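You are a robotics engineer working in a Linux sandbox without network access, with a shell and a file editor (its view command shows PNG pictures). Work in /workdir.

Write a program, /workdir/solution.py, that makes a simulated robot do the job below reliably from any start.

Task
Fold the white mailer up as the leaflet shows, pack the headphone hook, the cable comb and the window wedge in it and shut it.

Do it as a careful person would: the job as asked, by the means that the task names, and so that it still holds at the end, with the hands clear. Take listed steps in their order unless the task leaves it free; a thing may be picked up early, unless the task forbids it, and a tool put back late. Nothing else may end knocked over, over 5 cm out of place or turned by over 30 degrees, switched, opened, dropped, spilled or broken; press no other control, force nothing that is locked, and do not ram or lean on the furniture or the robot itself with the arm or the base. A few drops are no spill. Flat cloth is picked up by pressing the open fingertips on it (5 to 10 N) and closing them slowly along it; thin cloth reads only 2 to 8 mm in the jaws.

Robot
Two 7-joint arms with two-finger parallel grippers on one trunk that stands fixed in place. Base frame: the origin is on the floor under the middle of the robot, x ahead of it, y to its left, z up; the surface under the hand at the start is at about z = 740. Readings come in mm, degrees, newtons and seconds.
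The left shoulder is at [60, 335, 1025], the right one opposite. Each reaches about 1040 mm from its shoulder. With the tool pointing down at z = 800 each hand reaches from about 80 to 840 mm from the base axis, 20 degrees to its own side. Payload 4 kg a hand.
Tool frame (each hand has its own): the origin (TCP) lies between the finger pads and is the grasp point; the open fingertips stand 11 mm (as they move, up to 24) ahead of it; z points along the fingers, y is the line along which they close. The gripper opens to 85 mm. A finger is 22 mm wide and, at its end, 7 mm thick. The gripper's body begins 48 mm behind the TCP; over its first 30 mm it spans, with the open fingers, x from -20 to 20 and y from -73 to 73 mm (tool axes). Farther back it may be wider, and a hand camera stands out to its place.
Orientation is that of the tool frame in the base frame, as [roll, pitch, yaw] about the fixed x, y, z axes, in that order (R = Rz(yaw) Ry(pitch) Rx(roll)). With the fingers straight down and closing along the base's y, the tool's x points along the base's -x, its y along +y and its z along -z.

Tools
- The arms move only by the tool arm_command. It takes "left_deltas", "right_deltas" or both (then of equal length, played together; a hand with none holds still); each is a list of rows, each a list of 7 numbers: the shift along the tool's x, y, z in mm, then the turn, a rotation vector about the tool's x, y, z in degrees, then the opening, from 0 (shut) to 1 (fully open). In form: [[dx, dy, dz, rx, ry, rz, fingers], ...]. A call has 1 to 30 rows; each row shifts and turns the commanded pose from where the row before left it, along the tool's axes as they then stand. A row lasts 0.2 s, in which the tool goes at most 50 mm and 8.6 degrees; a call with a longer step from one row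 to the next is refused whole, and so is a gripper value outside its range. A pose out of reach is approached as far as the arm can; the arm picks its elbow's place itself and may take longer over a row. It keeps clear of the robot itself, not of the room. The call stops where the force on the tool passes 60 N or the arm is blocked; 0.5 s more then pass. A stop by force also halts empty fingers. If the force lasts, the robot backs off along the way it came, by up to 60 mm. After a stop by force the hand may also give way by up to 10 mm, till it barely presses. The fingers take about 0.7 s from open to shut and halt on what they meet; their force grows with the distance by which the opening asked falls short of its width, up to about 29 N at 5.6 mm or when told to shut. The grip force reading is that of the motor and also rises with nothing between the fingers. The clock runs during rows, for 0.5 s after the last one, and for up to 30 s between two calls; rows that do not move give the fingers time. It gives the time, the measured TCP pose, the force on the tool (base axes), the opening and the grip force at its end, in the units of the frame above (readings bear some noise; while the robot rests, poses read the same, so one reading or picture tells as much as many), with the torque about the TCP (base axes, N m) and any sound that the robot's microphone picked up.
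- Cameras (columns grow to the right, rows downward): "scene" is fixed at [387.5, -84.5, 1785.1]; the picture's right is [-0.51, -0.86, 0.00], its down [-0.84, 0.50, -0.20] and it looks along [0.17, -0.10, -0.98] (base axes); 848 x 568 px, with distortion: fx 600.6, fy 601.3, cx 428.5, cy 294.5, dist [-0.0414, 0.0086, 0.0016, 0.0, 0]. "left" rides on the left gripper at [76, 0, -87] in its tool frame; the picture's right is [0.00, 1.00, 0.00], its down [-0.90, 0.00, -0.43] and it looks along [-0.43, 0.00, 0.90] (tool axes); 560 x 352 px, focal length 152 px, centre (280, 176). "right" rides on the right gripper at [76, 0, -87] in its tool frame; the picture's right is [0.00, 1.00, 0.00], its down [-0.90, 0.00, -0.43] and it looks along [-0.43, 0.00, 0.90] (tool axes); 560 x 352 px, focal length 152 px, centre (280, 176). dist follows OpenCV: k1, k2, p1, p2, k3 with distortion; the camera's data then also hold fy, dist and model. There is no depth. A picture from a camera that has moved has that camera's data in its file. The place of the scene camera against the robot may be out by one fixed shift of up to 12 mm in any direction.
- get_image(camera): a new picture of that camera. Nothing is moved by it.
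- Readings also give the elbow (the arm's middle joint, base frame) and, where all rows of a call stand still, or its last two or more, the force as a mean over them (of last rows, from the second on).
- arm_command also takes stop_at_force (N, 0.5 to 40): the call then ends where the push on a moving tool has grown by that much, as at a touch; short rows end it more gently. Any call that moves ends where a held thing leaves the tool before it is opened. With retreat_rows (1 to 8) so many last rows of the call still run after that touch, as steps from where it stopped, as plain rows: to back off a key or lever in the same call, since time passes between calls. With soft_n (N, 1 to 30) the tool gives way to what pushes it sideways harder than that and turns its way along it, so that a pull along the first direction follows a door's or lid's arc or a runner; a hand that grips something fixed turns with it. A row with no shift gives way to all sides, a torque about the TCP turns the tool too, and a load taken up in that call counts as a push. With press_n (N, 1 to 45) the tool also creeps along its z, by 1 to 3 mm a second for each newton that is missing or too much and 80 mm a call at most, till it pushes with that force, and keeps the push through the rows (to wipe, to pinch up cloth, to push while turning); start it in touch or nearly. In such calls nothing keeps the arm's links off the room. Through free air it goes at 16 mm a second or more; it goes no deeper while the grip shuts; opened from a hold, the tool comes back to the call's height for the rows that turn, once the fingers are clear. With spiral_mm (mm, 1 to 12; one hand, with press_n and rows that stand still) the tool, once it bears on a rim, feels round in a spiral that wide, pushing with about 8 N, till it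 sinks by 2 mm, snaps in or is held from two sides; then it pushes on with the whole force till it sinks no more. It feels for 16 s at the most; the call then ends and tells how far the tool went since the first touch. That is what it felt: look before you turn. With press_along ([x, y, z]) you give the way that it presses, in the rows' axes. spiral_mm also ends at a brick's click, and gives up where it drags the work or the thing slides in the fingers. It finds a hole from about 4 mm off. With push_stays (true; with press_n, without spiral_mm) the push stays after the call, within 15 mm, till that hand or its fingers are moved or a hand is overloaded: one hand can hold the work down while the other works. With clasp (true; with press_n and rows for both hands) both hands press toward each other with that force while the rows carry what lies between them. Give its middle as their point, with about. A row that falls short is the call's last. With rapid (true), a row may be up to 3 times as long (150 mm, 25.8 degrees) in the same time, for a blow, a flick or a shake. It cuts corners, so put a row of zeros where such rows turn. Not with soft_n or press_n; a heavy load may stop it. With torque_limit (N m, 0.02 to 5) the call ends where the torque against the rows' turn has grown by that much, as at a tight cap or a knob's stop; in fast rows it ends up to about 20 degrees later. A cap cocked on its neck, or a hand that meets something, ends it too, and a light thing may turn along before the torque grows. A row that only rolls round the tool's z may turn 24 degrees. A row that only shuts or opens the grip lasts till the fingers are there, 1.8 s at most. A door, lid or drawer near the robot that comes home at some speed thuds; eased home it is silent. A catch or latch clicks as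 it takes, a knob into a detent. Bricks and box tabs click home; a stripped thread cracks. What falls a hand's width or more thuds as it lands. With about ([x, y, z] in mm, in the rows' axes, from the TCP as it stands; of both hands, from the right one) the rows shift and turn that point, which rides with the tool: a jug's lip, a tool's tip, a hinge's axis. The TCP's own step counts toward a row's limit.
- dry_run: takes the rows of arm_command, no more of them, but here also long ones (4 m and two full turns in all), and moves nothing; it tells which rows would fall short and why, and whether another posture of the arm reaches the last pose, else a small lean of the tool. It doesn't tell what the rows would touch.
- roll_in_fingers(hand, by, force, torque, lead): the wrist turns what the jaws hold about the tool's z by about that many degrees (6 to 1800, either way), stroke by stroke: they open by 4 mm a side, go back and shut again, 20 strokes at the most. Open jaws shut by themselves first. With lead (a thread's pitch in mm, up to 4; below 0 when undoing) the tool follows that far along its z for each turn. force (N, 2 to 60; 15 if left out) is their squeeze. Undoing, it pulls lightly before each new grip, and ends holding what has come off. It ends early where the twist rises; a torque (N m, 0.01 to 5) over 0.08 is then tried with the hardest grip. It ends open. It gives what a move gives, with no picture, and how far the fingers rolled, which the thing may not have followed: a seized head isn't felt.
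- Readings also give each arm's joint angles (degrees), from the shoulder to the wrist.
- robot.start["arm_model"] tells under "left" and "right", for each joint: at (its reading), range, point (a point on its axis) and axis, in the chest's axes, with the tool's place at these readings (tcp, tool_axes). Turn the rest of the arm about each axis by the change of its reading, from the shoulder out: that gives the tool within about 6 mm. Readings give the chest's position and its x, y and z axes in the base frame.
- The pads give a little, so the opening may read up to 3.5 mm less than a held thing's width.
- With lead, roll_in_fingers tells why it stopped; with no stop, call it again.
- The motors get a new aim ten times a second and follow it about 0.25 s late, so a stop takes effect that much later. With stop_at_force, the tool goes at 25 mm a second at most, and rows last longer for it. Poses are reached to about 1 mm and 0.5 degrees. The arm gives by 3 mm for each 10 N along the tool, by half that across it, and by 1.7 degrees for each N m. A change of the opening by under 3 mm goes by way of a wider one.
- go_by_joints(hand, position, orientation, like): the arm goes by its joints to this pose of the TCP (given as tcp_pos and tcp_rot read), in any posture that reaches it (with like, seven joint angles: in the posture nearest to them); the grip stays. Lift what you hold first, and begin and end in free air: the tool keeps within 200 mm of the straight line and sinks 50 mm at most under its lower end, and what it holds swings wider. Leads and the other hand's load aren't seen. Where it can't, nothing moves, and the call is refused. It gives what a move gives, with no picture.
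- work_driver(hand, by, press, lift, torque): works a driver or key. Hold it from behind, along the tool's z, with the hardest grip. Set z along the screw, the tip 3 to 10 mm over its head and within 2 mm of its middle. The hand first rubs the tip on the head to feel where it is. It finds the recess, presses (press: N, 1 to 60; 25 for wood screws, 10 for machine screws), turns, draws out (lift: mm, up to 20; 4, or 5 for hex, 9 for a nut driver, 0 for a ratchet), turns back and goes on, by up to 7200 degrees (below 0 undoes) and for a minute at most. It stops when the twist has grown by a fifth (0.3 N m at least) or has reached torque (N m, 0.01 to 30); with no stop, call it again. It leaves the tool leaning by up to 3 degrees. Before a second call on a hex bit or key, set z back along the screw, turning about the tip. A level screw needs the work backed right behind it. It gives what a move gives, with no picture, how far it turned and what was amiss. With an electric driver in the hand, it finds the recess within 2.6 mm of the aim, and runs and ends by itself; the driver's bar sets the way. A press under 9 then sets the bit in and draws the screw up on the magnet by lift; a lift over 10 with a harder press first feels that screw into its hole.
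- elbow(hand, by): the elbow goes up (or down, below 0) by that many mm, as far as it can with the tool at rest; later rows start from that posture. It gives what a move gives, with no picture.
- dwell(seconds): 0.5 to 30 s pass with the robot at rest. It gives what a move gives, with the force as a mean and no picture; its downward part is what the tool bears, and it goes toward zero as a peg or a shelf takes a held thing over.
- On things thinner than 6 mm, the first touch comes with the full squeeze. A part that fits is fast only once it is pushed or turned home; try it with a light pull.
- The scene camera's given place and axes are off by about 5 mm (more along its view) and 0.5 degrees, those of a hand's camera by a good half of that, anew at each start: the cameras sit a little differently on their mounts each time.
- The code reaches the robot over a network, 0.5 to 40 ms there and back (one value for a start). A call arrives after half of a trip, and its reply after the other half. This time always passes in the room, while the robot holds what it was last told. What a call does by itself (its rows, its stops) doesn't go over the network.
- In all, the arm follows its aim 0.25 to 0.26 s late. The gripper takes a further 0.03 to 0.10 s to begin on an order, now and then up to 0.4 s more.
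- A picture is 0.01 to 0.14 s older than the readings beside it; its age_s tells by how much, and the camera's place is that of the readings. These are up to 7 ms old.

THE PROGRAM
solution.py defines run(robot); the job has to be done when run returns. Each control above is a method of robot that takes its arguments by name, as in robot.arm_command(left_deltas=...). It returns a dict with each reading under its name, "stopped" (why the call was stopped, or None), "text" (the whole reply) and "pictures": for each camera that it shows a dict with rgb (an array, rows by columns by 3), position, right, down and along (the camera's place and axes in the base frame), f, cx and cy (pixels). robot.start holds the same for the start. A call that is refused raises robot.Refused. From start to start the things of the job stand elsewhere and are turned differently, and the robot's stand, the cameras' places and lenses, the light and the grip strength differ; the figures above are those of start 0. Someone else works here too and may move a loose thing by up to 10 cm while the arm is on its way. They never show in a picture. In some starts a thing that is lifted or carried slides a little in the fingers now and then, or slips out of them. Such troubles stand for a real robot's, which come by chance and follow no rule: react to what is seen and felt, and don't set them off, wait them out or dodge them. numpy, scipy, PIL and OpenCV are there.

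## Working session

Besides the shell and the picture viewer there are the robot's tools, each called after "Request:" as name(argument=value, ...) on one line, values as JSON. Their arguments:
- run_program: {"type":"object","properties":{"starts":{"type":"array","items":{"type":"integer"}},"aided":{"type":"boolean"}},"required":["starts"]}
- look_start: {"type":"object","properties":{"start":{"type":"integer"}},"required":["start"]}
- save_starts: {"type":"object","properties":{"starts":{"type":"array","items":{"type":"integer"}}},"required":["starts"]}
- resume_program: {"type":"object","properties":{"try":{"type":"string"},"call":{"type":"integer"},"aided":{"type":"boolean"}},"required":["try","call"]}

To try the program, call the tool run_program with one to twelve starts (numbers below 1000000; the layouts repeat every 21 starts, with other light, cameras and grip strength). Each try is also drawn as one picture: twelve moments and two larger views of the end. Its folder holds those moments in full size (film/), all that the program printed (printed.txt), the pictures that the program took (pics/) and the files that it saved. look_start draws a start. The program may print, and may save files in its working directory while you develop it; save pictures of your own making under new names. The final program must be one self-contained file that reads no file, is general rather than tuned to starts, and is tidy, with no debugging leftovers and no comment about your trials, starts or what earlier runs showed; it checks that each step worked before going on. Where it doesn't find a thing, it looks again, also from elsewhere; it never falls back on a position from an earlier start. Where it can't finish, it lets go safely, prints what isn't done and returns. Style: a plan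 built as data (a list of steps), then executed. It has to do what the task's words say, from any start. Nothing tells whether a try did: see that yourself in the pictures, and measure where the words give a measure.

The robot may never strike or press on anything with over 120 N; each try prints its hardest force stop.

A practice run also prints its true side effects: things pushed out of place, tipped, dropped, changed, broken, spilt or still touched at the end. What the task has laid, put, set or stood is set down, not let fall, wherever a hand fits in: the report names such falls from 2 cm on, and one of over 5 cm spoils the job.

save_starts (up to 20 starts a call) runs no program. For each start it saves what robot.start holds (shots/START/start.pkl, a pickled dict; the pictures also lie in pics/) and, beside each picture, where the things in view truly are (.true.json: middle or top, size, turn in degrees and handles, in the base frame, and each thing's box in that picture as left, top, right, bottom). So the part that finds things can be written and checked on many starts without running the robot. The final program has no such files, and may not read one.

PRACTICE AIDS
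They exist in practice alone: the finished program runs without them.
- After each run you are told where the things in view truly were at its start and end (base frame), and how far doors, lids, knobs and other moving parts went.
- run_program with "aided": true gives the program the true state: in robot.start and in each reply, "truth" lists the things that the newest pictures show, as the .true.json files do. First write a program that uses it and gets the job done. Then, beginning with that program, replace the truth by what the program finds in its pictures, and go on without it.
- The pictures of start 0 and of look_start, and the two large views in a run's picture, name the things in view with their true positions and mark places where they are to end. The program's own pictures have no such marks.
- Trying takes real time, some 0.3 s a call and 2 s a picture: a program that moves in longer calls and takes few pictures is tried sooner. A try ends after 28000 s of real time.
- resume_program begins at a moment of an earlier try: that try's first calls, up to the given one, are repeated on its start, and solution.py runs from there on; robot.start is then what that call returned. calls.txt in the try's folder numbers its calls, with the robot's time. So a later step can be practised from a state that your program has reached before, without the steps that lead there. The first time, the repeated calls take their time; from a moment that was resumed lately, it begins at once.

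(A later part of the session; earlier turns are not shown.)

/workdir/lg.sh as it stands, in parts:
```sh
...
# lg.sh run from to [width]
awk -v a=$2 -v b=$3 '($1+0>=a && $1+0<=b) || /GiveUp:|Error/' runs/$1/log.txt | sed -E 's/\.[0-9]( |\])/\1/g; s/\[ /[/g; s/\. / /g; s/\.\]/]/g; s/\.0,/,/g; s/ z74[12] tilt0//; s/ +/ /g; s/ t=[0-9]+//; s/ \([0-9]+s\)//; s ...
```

View /workdir/tmp/o.png

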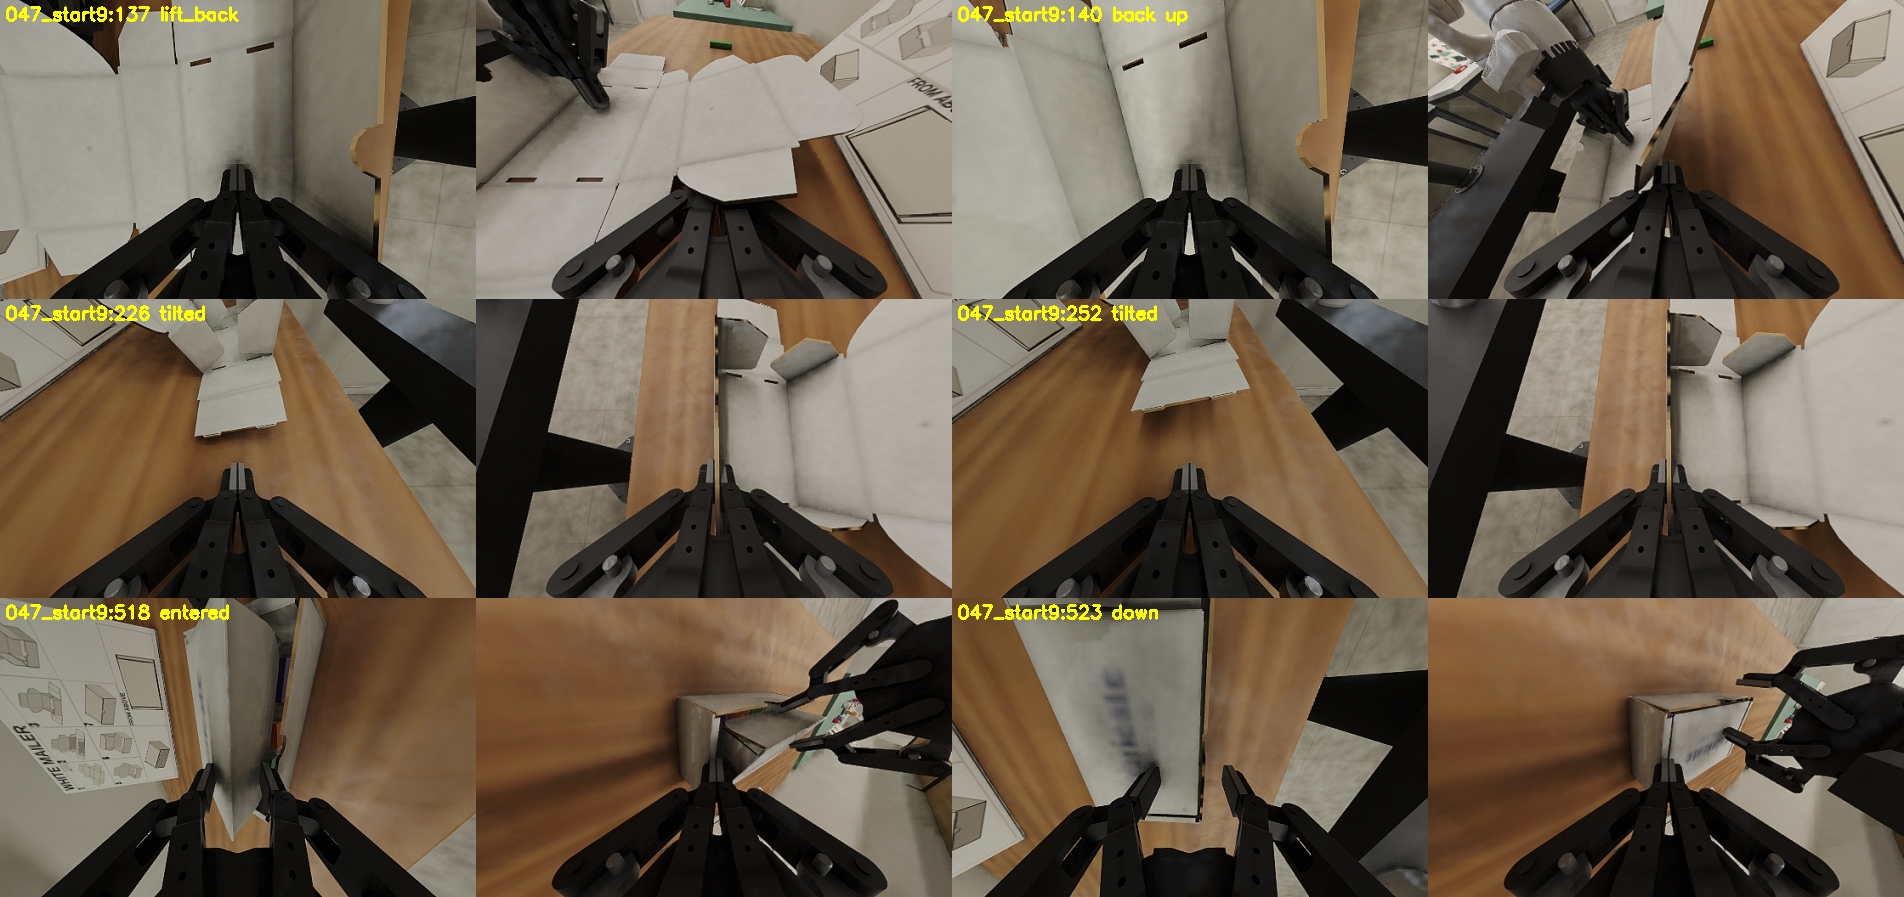

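```bash
cd /workdir; for r in 046_start{9,5,8,12,17} 047_start{9,10,5,8,12,17}; do echo "$r"; grep -B1 -E "(LOOK|PEEK) back (up|over)" runs/$r/log.txt | grep -v '^--' | sed -E 's/\.[0-9]( |\])/\1/g; s/\[ +/[/g; s/ t=[0-9]+//; s/ +/ /g; s/\|[+-] \[-?1[5-8][0-9][^|]*//; s/ \([0-9]+s\)//; s/^[0-9]+ (LOOK|PEEK|lift_back|fold_back|crease_back)//' | paste - - | cut -c1-170; done; cat src/coll.py | head -50
```

```text
046_start9
 |+ [67 73 109] e[1 0. 1] F[0 2 0] g0	 back up F=73 B=89 L=6 wR=22 | [502.0, 26.0, 741] -85 0 ?
 |+ [70 -37 48. ] e[4 3 0] F[-0. 4 7] g0 	 back over L=25 beL=-28 beR=-28 wR=5 | [494.0, 26.0, 741] -87 0 ?F,B
201 right_back_w |+ [213 -74. 168] e[-1 0 -1] F[-0 -0 0] g0	 back upright F=89 B=85 L=13 feL=90 beL=87 oL=46 feR=87 beR=86 | [559.0, 16.0, 741] -91 0 ?oR,tR,iR,wR
046_start5
 |- [-66 75 109] e[-0 1 2] F[-1 1 0] g0	 back up F=72 B=89 L=5 wL=23 | [533.0, -27.0, 741] -95 0 ?
 |- [-66. -40 49] e[-0 0 2] F[1 3 8] g0	 back over L=18 beL=-29 beR=-29 | [517.0, -27.0, 741] -91 0 ?F,B
202 right_back_w |+ [216 -73 170] e[1 1 0] F[1 0 -0] g0	 back upright F=90 B=87 L=10 feL=92 beL=90 feR=90 beR=86 | [557.0, -14.0, 741] -91 0 ?oR,tR,iR
046_start8
 |- [-74 80 105] e[-8 5 -2] F[-8 6 -8] g0	 back up F=72 B=93 L=-26 wL=24 oR=3 tR=5 | [510.0, -6.0, 757] -94 7 ?
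 |- [-65 -40 51] e[0. 0 4] F[0 3 4] g0	 back over F=41 L=32 beL=-18 wL=11 beR=-18 | [513.0, -10.0, 742] -101 0 ?B
273 right_back_w |+ [214 -75 169] e[-0 -0 -0] F[0 -0 0] g0	 back upright F=90 B=85 L=16 feL=91 beL=91 oL=47 wL=12 feR=88 beR=86 iR=54 | [556.0, -6.0, 742] -90 0 ?oR,tR
046_start12
046_start17
 |+ [65. 73 109] e[-0 -0 2] F[1 1 1. ] g0	 back up F=72 B=93 L=4 wR=22 | [554.0, -3.0, 741] -85 0 ?
 |+ [70. -40 47] e[4. 0 0] F[5 2 1] g0 	 back over beL=-4 beR=-4 oR=-2 wR=-42 | [507.0, 7.0, 744] -99 1 ?F,B
202 right_back_w |+ [213 -75. 169] e[-1 0 -0] F[0 -0 0] g0	 back upright F=90 B=51 feL=90 beL=89 feR=88 beR=87 | [557.0, 5.0, 742] -90 0 ?L,tR,wR
047_start9
 |+ [72 100 102] e[6 6 -1] F[9 5 -8. ] g0	 back up F=68 B=80 L=-19 tL=4 wR=30 | err[-6 -4 -6] z754 tilt6
 |+ [66. 7 41] e[0 -0 6] F[-1 0 9] g0 	 back over B=148 beL=-28 beR=-28 wR=16 | err[0 -0 -0] z741 tilt0
047_start10
 |- [-74 99 99] e[-8 5 -3] F[-9 5 -8] g0	 back up F=70 B=83 L=-26 wL=32 | err[-4 4 7] z751 tilt5
 |- [-68 10 39] e[-2 2 3] F[-3 3 5] g0	 back over B=143 beL=-14 wL=-88 beR=-14 | err[5 -4 -2] z741 tilt0
 |- [-65 9. 39] e[0 1 4. ] F[-2 1 7] g0	 back over beL=-28 wL=-48 beR=-28 | err[9 7 3] z741 tilt0
047_start5
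 |- [-71 97 100] e[-5 4 -3] F[-7 5. -8] g0	 back up F=69 B=82 L=-22 wL=28 tR=4 | err[-6. 4 6] z755 tilt6
 |- [-64 8 40] e[1 0 5. ] F[-0 0 8] g0	 back over B=146 beL=-24 wL=16 beR=-24 | err[2 -0 -0] z741 tilt0
 |- [-65 9 39] e[0 1 4] F[-0. 1 8] g0	 back over B=148 beL=-28 wL=16 beR=-28 | err[1 0 -0] z741 tilt0
047_start8
 |- [-74 97. 99. ] e[-8 3 -4] F[-8 6. -8] g0	 back up F=70 B=85 L=-27 wL=30 tR=3 | err[-5 4. 7] z752 tilt5
 |- [-64 8 40] e[1 0 5] F[0 0 9] g0	 back over B=147 beL=-24 wL=14 beR=-24 | err[1 -1 -1] z741 tilt0
 |+ [64 7 38] e[-1 -0 3] F[-0 1 8] g0 	 back over B=150 L=-6 beL=-35 wL=14 beR=-35 | err[-0 -0 0] z741 tilt0
047_start12
 |- [-73 97 101] e[-7 4 -2] F[-8 6. -7] g0	 back up F=70 B=81 L=-22 wL=29 tR=4 | err[-5 3 6] z755 tilt6
 |- [-66 7 40] e[-0 -0 4] F[0 0 11] g0	 back over B=149 beL=-32 wL=16 beR=-32 | err[-0 0 0. ] z741 tilt0
047_start17
 |+ [74 98 98] e[8 4 -4] F[8 6 -10. ] g0	 back up F=67 B=82 L=-22 tL=4 wR=31 | err[-6 -3 -6] z753 tilt5
 |+ [67 94. 104] e[1 0 0] F[2 0 -0] g0	 back up F=72 B=80 wR=40 | err[-2 0 -1] z741 tilt0
 |+ [67 8 39] e[1 0 3] F[-1. 2 9. ] g0 	 back over B=148 beL=-29 beR=-29 wR=22 | err[0 -0 -0. ] z741 tilt0
"""offline clearance model (development only)"""
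from geo import *
from scipy.spatial import cKDTree
def boxpts(x,y,d,st=4):
    g=[np.linspace(a,b,max(2,int(abs(b-a)/st)+1)) for a,b in (x,y,d)]
    P=np.stack(np.meshgrid(*g,indexing='ij'),-1)
    m=np.zeros(P.shape[:3],bool); m[[0,-1]]=1; m[:,[0,-1]]=1; m[:,:,[0,-1]]=1
    return P[m]
_c={}
def cloud(gap):
    """points in tool axes about the middle of the fingertips; returns (pts,label)"""
    gap=round(gap)
    if gap in _c: return _c[gap]
    h=gap/2; k=tip_ahead(0)-tip_ahead(gap); parts=[]
    kn=62+11*min(1,gap/60)
    for s in (1,-1):
        parts.append(('pad',boxpts((-11,11),(s*h,s*(h+6.5)),(0,19),3)))
        for d in np.arange(20,96-k,3):
            y=np.interp(d,[20,47,56,85-k*1.5,95-k],[h+14,h+31,max(h+32,38.5),kn,kn-8]); x=11 if d<40 else 19.5
            parts.append(('link',boxpts((-x,x),(s*(h if d<45 else max(0,h-(d-45)*1.2)),s*y),(d,d+.01))))
    parts.append(('palm',boxpts((-19.5,19.5),(-20,20),(72-k,88-k))))
    a=np.radians(np.arange(0,360,8))
    for d in np.arange(88,330,6):
        r=39 if d<160 else 46
        parts.append(('base',np.stack([r*np.cos(a),(r+3*(d<120))*np.sin(a),a*0+d-k],1)))
    parts.append(('cam',boxpts((61,100),(-22,22),(100-k,135-k))))
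    parts.append(('cam',boxpts((30,75),(-46,46),(170-k,215-k),6)))
    P=np.concatenate([p for _,p in parts])*[1,1,-1]; L=np.concatenate([[n]*len(p) for n,p in parts])
    _c[gap]=(P,L); return _c[gap]
def hand(tip,R,gap=0):
    P,L=cloud(gap); return P@R.T+tip,L
def panel_dist(P,name,pl):
    R,t=pl[name]; Q=(P-t)@R; o=PANELS[name][3]; a=o; b=np.roll(o,-1,0); q=Q[:,None,:2]
    e=b-a; f=np.clip(((q-a)*e).sum(-1)/np.maximum((e*e).sum(-1),1e-9),0,1); d=np.linalg.norm(q-a-f[...,None]*e,axis=-1).min(1)
    cr=((a[:,1]>q[...,1])!=(b[:,1]>q[...,1]))&(q[...,0]<a[:,0]+(q[...,1]-a[:,1])*e[:,0]/np.where(e[:,1]==0,1,e[:,1]))
    d[cr.sum(1)%2==1]=0
    return np.hypot(d,np.maximum(0,np.abs(Q[:,2]-1.5)-1.5))
def clear(ang,tip,R,gap=0,other=None,lim=12,skip=()):
    P,L=hand(tip,R,gap); pl=placements(ang); out=[]
    for n in PANELS:
        d=panel_dist(P,n,pl)
        for part in ('pad','link','palm','base','cam'):
            if (n,part) in skip or n in skip: continue
            m=d[L==part].min()
            if m<lim: out.append(f'{n}/{part}:{m:.0f}')
    i=np.argmin(np.where(L=='pad',99,P[:,2]))
    if P[i,2]<lim: out.append(f'table/{L[i]}:{P[i,2]:.0f}')
    if other is not None:
        Q,M=hand(*other); d,j=cKDTree(Q).query(P); i=d.argmin(); out.append(f'HAND {L[i]}-{M[j[i]]}:{d[i]:.0f}')
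    return ' '.join(out)
```

```bash
cd /workdir; ls; wc -l src/*.py; cat mk.sh st.sh lg.sh
```

```text
__pycache__
geo0.py
last.sh
lg.sh
lib1.py
main.py
mk.sh
old
pics
runs
shots
solution.py
src
st.sh
start0
steps1.py
tmp
  134 src/arms.py
   94 src/bench.py
   50 src/coll.py
   87 src/dev.py
  101 src/fake.py
  458 src/fold.py
  112 src/geo.py
   33 src/kin.py
   67 src/main.py
  171 src/pack.py
  271 src/see.py
   95 src/shut.py
   25 src/t1.py
   21 src/t2.py
   89 src/things.py
   16 src/ts.py
 1824 total
#!/bin/bash
# mk.sh [final | extra.py]
cd /workdir/src; ALL="geo.py see.py things.py arms.py bench.py fold.py pack.py shut.py main.py"
if [ "$1" = final ]; then cat $ALL | grep -v 'b\.peek(' > ../solution.py; else cat $ALL dev.py $1 > ../solution.py; fi; python3 -m py_compile ../solution.py
#!/bin/bash
for d in runs/$1_*; do echo "== ${d#runs/}"; grep -E "PRINT|FAILED|DONE|Error" $d/log.txt | sed 's/ PRINT//' | cut -c1-${2:-130}; done
#!/bin/bash
# lg.sh run from to [width]
awk -v a=$2 -v b=$3 '($1+0>=a && $1+0<=b) || /GiveUp:|Error/' runs/$1/log.txt | sed -E 's/\.[0-9]( |\])/\1/g; s/\[ /[/g; s/\. / /g; s/\.\]/]/g; s/\.0,/,/g; s/ z74[12] tilt0//; s/ +/ /g; s/ t=[0-9]+//; s/ \([0-9]+s\)//; s/ ?\?[a-zA-Z,]*$//' | cut -c1-${4:-200}
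```

```bash
cd /workdir; cat src/geo.py src/arms.py src/bench.py
```

```text
import re

import numpy as np
import cv2
from scipy.ndimage import map_coordinates
from scipy.spatial.transform import Rotation as Rot

# ---------------------------------------------------------------- geometry
# The mailer's own frame: u to its right, v toward the lid, z up from the table.
U, V, Z = np.eye(3)
CARD = 3.0


def vec(*a):
    return np.array(a, float)


def sin(a):
    return np.sin(np.radians(a))


def cos(a):
    return np.cos(np.radians(a))


def unit(v):
    return np.asarray(v, float) / np.linalg.norm(v)


def rot(axis, degrees):
    return cv2.Rodrigues(unit(axis) * np.radians(degrees))[0]


def span(a, b, step):
    return np.linspace(a, b, max(2, int(np.ceil(abs(b - a) / step)) + 1))


def down(camera, lean_u=0.0, lean_v=0.0):
    """Tool axes: fingers down, camera toward `camera`, wrist leaning by so many degrees along u and v."""
    x = unit(camera)
    axes = np.stack([x, np.cross(-Z, x), -Z], 1)
    return rot(-U, lean_v) @ rot(V, lean_u) @ axes


def both_halves(half):
    return half + [(-u, v) for u, v in half[::-1]]


def panel_table():
    """name: (parent, flat direction away from the crease, distance of the crease, flat outline)."""
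    table = {
        'floor': (None, V, 0, both_halves([(93.2, -56.4), (93.2, 56.4)])),
        'front': ('floor', -V, 56.4, both_halves([(2, -109.6), (7, -112.4), (10, -119.4), (90, -119.4), (90, -56.4)])),
        'back': ('floor', V, 56.4, both_halves([(90, 56.4), (90, 119.4)])),
        'lid': ('back', V, 119.4, both_halves([(82, 119.4), (82, 228.7)])),
        'tuck': ('lid', V, 228.7, both_halves([(77.5, 228.7), (77.5, 263), (74.5, 274.5), (66, 283), (54.5, 286)])),
    }
    ear = [(90, 59), (138, 59), (142, 63), (142, 102), (118, 116.4), (90, 118.4)]
    wing = [(82, 122.5), (93, 125), (103, 130.5), (113, 138.5), (123, 150.5), (136, 169.5), (136, 203.5), (82, 222.5)]
    for side, s in (('R', 1), ('L', -1)):
        for name, parent, crease, outline in (
                ('front ear', 'front', 90, [(u, -v) for u, v in ear]),
                ('back ear', 'back', 90, ear),
                ('outer', 'floor', 93.2, [(93.2, -58), (156.2, -58), (156.2, 58), (93.2, 58)]),
                ('top', 'outer ' + side, 156.2, [(156.2, -54), (163.1, -54), (163.1, 54), (156.2, 54)]),
                ('inner', 'top ' + side, 163.1, [(163.1, -54), (224.5, -51), (224.5, 51), (163.1, 54)]),
                ('wing', 'lid', 82, wing)):
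            table[f'{name} {side}'] = (parent, s * U, crease, [(s * u, v) for u, v in outline])
    return {k: (p, out, d, np.array(o, float)) for k, (p, out, d, o) in table.items()}


PANELS = panel_table()


def placements(angles):
    """For each panel the rotation and shift that carry its flat points to where the angles put them."""
    placed = {'floor': (np.eye(3), np.zeros(3))}
    for name, (parent, out, crease, _) in PANELS.items():
        if parent:
            turn, pivot = rot((out[1], -out[0], 0), angles.get(name, 0.0)), out * crease + Z * CARD / 2
            R, t = placed[parent]
            placed[name] = (R @ turn, R @ (pivot - turn @ pivot) + t)
    return placed


def spot(angles, panel, u, v, z=0.0):
    """Where the point (u, v, z) of the flat blank is; z = 0 is the face that ends up outside."""
    R, t = placements(angles)[panel]
    return R @ vec(u, v, z) + t


def tip_ahead(gap):
    """How far the fingertips stand ahead of the TCP at this opening (mm)."""
    return np.sqrt(57.5 ** 2 - (gap / 2 - 5.7) ** 2) - 33.0


def finger_points(gap):
    """Points on the fingers' outline, in tool axes, from the middle between the fingertips."""
    depth = np.arange(0, 57, 2.0)
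    thick = np.interp(depth, [0, 2, 4, 19, 20, 47, 56], [3.5, 6, 6.5, 6.5, 14, 31, 36])
    wide = np.where(depth < 40, 11, 19.5)
    return np.array([(a * w, b * (gap / 2 + c * t), -d) for d, t, w in zip(depth, thick, wide)
                     for a in (-1, -0.5, 0, 0.5, 1) for b in (-1, 1) for c in (0, 0.5, 1)])


def against(angles, panel, u, v, axes):
    """Where the shut fingertips are when they bear on the panel's outer face near its flat point (u, v)."""
    R, t = placements(angles)[panel]
    points = finger_points(0) @ axes.T @ R + vec(u, v, 0)
    outline = PANELS[panel][3].astype(np.float32)
    over = [p[2] for p in points if cv2.pointPolygonTest(outline, (p[0], p[1]), False) >= 0]
    return R @ vec(u, v, -max(over)) + t


# ---------------------------------------------------------------- moving the hands
HANDS = ('left', 'right')
WIDEST = 85.0
POSTURE = {'left': [-5, 25, -40, 82, 16, 80, 140], 'right': [-30, 33, -68, 87, 30, 82, 140]}


class Trouble(Exception):
    """A step did not go as planned."""


def turn_between(a, b):
    return Rot.from_matrix(a.T @ b).as_rotvec()


class Arms:
    """Both hands. A pose is (TCP position, tool axes, gap) in the base frame."""

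    def __init__(self, robot):
        self.robot, self.reply = robot, robot.start
        self.aim = {}
        for hand in HANDS:
            gap = self.gap(hand)
            self.aim[hand] = (*self.measured(hand), 0.0 if gap < 4 else min(gap, WIDEST))
        self.settled, self.clicks = dict.fromkeys(HANDS, 1), 0

    def measured(self, hand):
        return (vec(*self.reply[hand + '_tcp_pos']),
                Rot.from_euler('xyz', self.reply[hand + '_tcp_rot'], degrees=True).as_matrix())

    def gap(self, hand):
        return self.reply[hand + '_gripper_width']

    def force(self, hand):
        return vec(*self.reply[hand + '_contact_force'])

    def cut_into_rows(self, paths, step):
        """The same number of short steps for each hand, through its poses."""
        rows, at = {hand: [] for hand in paths}, dict(self.aim)
        for i in range(max(map(len, paths.values()))):
            goal = {hand: path[min(i, len(path) - 1)] for hand, path in paths.items()}
            turns = {hand: turn_between(at[hand][1], goal[hand][1]) for hand in paths}
            count = max(1, *(int(np.ceil(max(np.linalg.norm(goal[hand][0] - at[hand][0]) / step,
                                             np.degrees(np.linalg.norm(turns[hand])) / 8.4))) for hand in paths))
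            for hand in paths:
                (p, R, gap), (q, _, new_gap) = at[hand], goal[hand]
                rows[hand] += [(p + f * (q - p), R @ Rot.from_rotvec(f * turns[hand]).as_matrix(),
                                gap + f * (new_gap - gap)) for f in np.arange(1, count + 1) / count]
            at.update(goal)
        return rows

    def move(self, paths, step=40, free=False, **options):
        """Take hands through lists of poses. Returns whether a touch ended the move."""
        rows = self.cut_into_rows(paths, step)
        while any(rows.values()):
            deltas = {}
            for hand in rows:
                deltas[hand + '_deltas'] = []
                for q, Q, gap in rows[hand][:30]:
                    p, R, _ = self.aim[hand]
                    deltas[hand + '_deltas'].append(
                        [*map(float, R.T @ (q - p)), *map(float, np.degrees(turn_between(R, Q))), gap / WIDEST])
                    self.aim[hand] = (q, Q, gap)
            self.reply = self.robot.arm_command(**deltas, **options)
            text, stopped = self.reply['text'], self.reply['stopped']
            short = 'out of reach' in text
            self.clicks += text.count('click')
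            if stopped or short or 'press_n' in options:
                for hand in rows:
                    self.take_over(hand, pressing=not (stopped or short))
            if short:
                raise Trouble('a pose is out of reach')
            done = 30
            if stopped:
                if 'left the tool' not in text:
                    if 'stop_at_force' in options:
                        return True
                    raise Trouble('the hand met something: ' + str(stopped))
                done = int(re.search(r'row (\d+)', text).group(1))
                rest = {hand: rows[hand][min(done, len(rows[hand]) - 1):] for hand in rows}
                rows, done = self.cut_into_rows(rest, step), 0
            rows = {hand: rows[hand][done:] for hand in rows}
        if free:
            for hand in paths:
                self.trim(hand)
        return False

    def reaches(self, hand, path):
        poses = [self.aim[hand], *path]
        rows = [[*map(float, R.T @ (q - p)), *map(float, np.degrees(turn_between(R, Q))), gap / WIDEST]
                for (p, R, _), (q, Q, gap) in zip(poses, poses[1:])]
        return 'fall short' not in self.robot.dry_run(**{hand + '_deltas': rows})['text']

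    def take_over(self, hand, pressing):
        """The robot has moved its aim by itself: infer it from the pose and the force."""
        p, R = self.measured(hand)
        give = R @ ((R.T @ self.force(hand)) * vec(0.6, 0.6, 0.3)) if pressing else 0
        self.aim[hand] = (p - give, self.aim[hand][1] if pressing else R, self.aim[hand][2])
        self.settled[hand] = 0

    def trim(self, hand):
        """In free air the hand stands at its aim, give or take the servo's error."""
        self.settled[hand] += 1
        share = max(0.25, 1 / self.settled[hand])
        (p, R), (q, Q, gap) = self.measured(hand), self.aim[hand]
        self.aim[hand] = (q + share * (p - q), Q @ Rot.from_rotvec(share * turn_between(Q, R)).as_matrix(), gap)

    def untwist(self, hand):
        """Put the arm in its posture with the elbow out and the wrist free to turn inward."""
        if self.reply[hand + '_joint angles'][6] > 0:
            return
        self.reply = self.robot.go_by_joints(hand=hand, position=self.reply[hand + '_tcp_pos'],
                                             orientation=self.reply[hand + '_tcp_rot'], like=POSTURE[hand])
        self.take_over(hand, pressing=False)

    def swing(self, hand, goal):
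        """Poses up to the goal that turn about the vertical the way the wrist allows."""
        sense = 1 if hand == 'right' else -1

        def heading_and_lean(R):
            axis = np.cross(-Z, R[:, 2])
            lean = axis * np.arccos(np.clip(-R[2, 2], -1, 1)) / max(np.linalg.norm(axis), 1e-9)
            x = Rot.from_rotvec(-lean).apply(R[:, 0])
            return (sense * np.degrees(np.arctan2(x[1], -x[0])) + 70) % 360 - 70, lean

        (p, R, _), (q, Q, gap) = self.aim[hand], goal
        (a, lean_a), (b, lean_b) = heading_and_lean(R), heading_and_lean(Q)
        poses = []
        for f in np.linspace(0, 1, 7)[1:] if abs(b - a) > 100 else [1.0]:
            heading = sense * (a + f * (b - a))
            lean = Rot.from_rotvec(lean_a + f * (lean_b - lean_a)).as_matrix()
            poses.append((p + f * (q - p), lean @ down(vec(-cos(heading), sin(heading), 0)), gap))
        return poses


# ---------------------------------------------------------------- the hands and the eyes at the mailer
TABLE = 740.0
WORK_PLACE = vec(550, 0, TABLE)


class Bench:
    """The hands, named by the side of the mailer that they work on (+1, -1) and moved in its frame."""

    def __init__(self, robot):
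        self.robot, self.arms, self.eyes = robot, Arms(robot), Eyes(TABLE)
        self.hands, self.things, self.attempt = {1: 'right', -1: 'left'}, {}, 0
        self.believe(np.r_[WORK_PLACE[:2], -90, np.zeros(len(CREASES))])

    def believe(self, state):
        self.origin, self.axes = vec(*state[:2], TABLE), rot(Z, state[2])
        self.angles = dict(zip(CREASES, state[3:]))

    def state(self):
        return np.r_[self.origin[:2], np.degrees(np.arctan2(self.axes[1, 0], self.axes[0, 0])), list(self.angles.values())]

    def views(self, cameras=CAMERAS):
        return [View(name, {**self.arms.reply, 'pictures': self.robot.get_image(camera=name)['pictures']}, self.eyes.mounts[name])
                for name in cameras]

    def look(self, changes=()):
        """Fit the model to new pictures and return how far the mailer was from where it was thought to be.
        For each crease that may have moved, `changes` has the angle expected or the range to search."""
        limits, before = {}, self.state()
        for name, change in dict(changes).items():
            limits[name] = change
            if np.ndim(change) == 0:
                limits[name] = min(self.angles[name], change) - 10, max(self.angles[name], change) + 10
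                self.angles[name] = change
        back, lid = self.angles['back'], self.angles['lid']
        if back > 10:
            limits = {'back': (back - 24, min(96, back + 24)), 'lid': (lid - 30, lid + 21), **limits}
        views = self.views()
        state = self.eyes.follow(views, self.state(), limits)
        if self.eyes.quality(views, state) < 0.18:
            raise Trouble('the mailer is not seen where it should be')
        self.believe(state)
        return np.linalg.norm((state - before)[:3] * (1, 1, 2))

    def check(self, least):
        """These creases must be folded at least so far."""
        for name, angle in least.items():
            if self.angles[name] < angle:
                raise Trouble(f'the {name} panel stands at only {self.angles[name]:.0f} degrees')

    def pose(self, tip, axes, gap=0.0, at=(0, 0, 0)):
        """The pose that puts the fingertips' middle, or the point `at` from it in tool axes, at `tip`."""
        R = self.axes @ axes
        return self.origin + self.axes @ vec(*tip) - R @ (Z * tip_ahead(gap) + vec(*at)), R, gap

    def shifted(self, side, shift=(0, 0, 0), gap=None):
        p, R, old_gap = self.arms.aim[self.hands[side]]
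        return p + self.axes @ vec(*shift), R, old_gap if gap is None else gap

    def tip(self, side, at=(0, 0, 0)):
        hand = self.hands[side]
        p, R = self.arms.measured(hand)
        return self.axes.T @ (p + R @ (Z * tip_ahead(self.arms.gap(hand)) + vec(*at)) - self.origin)

    def force(self, side):
        return self.axes.T @ self.arms.force(self.hands[side])

    def move(self, paths, **options):
        return self.arms.move({self.hands[side]: path for side, path in paths.items()}, **options)

    def travel(self, goals):
        self.move({side: self.arms.swing(self.hands[side], goal) for side, goal in goals.items()}, step=48, free=True)

    def push(self, side, path, newtons, direction, **options):
        """Follow a path while pushing along a direction with a steady force."""
        along = self.arms.aim[self.hands[side]][1].T @ self.axes @ unit(direction)
        self.move({side: path}, press_n=newtons, press_along=list(map(float, along)), **options)

    def approach(self, side, path, newtons=8):
        """Follow a path on which nothing should be met."""
        if self.move({side: path}, step=5, stop_at_force=newtons):
            raise Trouble('something is in the way of the fingers')

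    def touch_down(self, side, reach=16):
        if not self.move({side: [self.shifted(side, -Z * reach)]}, step=3, stop_at_force=4):
            raise Trouble('nothing is under the fingers')

    def hold_down(self, side, newtons=25, brace=None):
        """Press on the card and keep pressing. With `brace`, the drag along it is set to so many newtons toward the front."""
        self.push(side, [self.shifted(side)] * 6, newtons, -Z, push_stays=True)
        if brace is not None:
            shift = (self.force(side) - V * brace) * vec(0.55, 0.75, 0)
            self.push(side, [self.shifted(side, shift)] * 2, newtons, -Z, step=4, push_stays=True)
```

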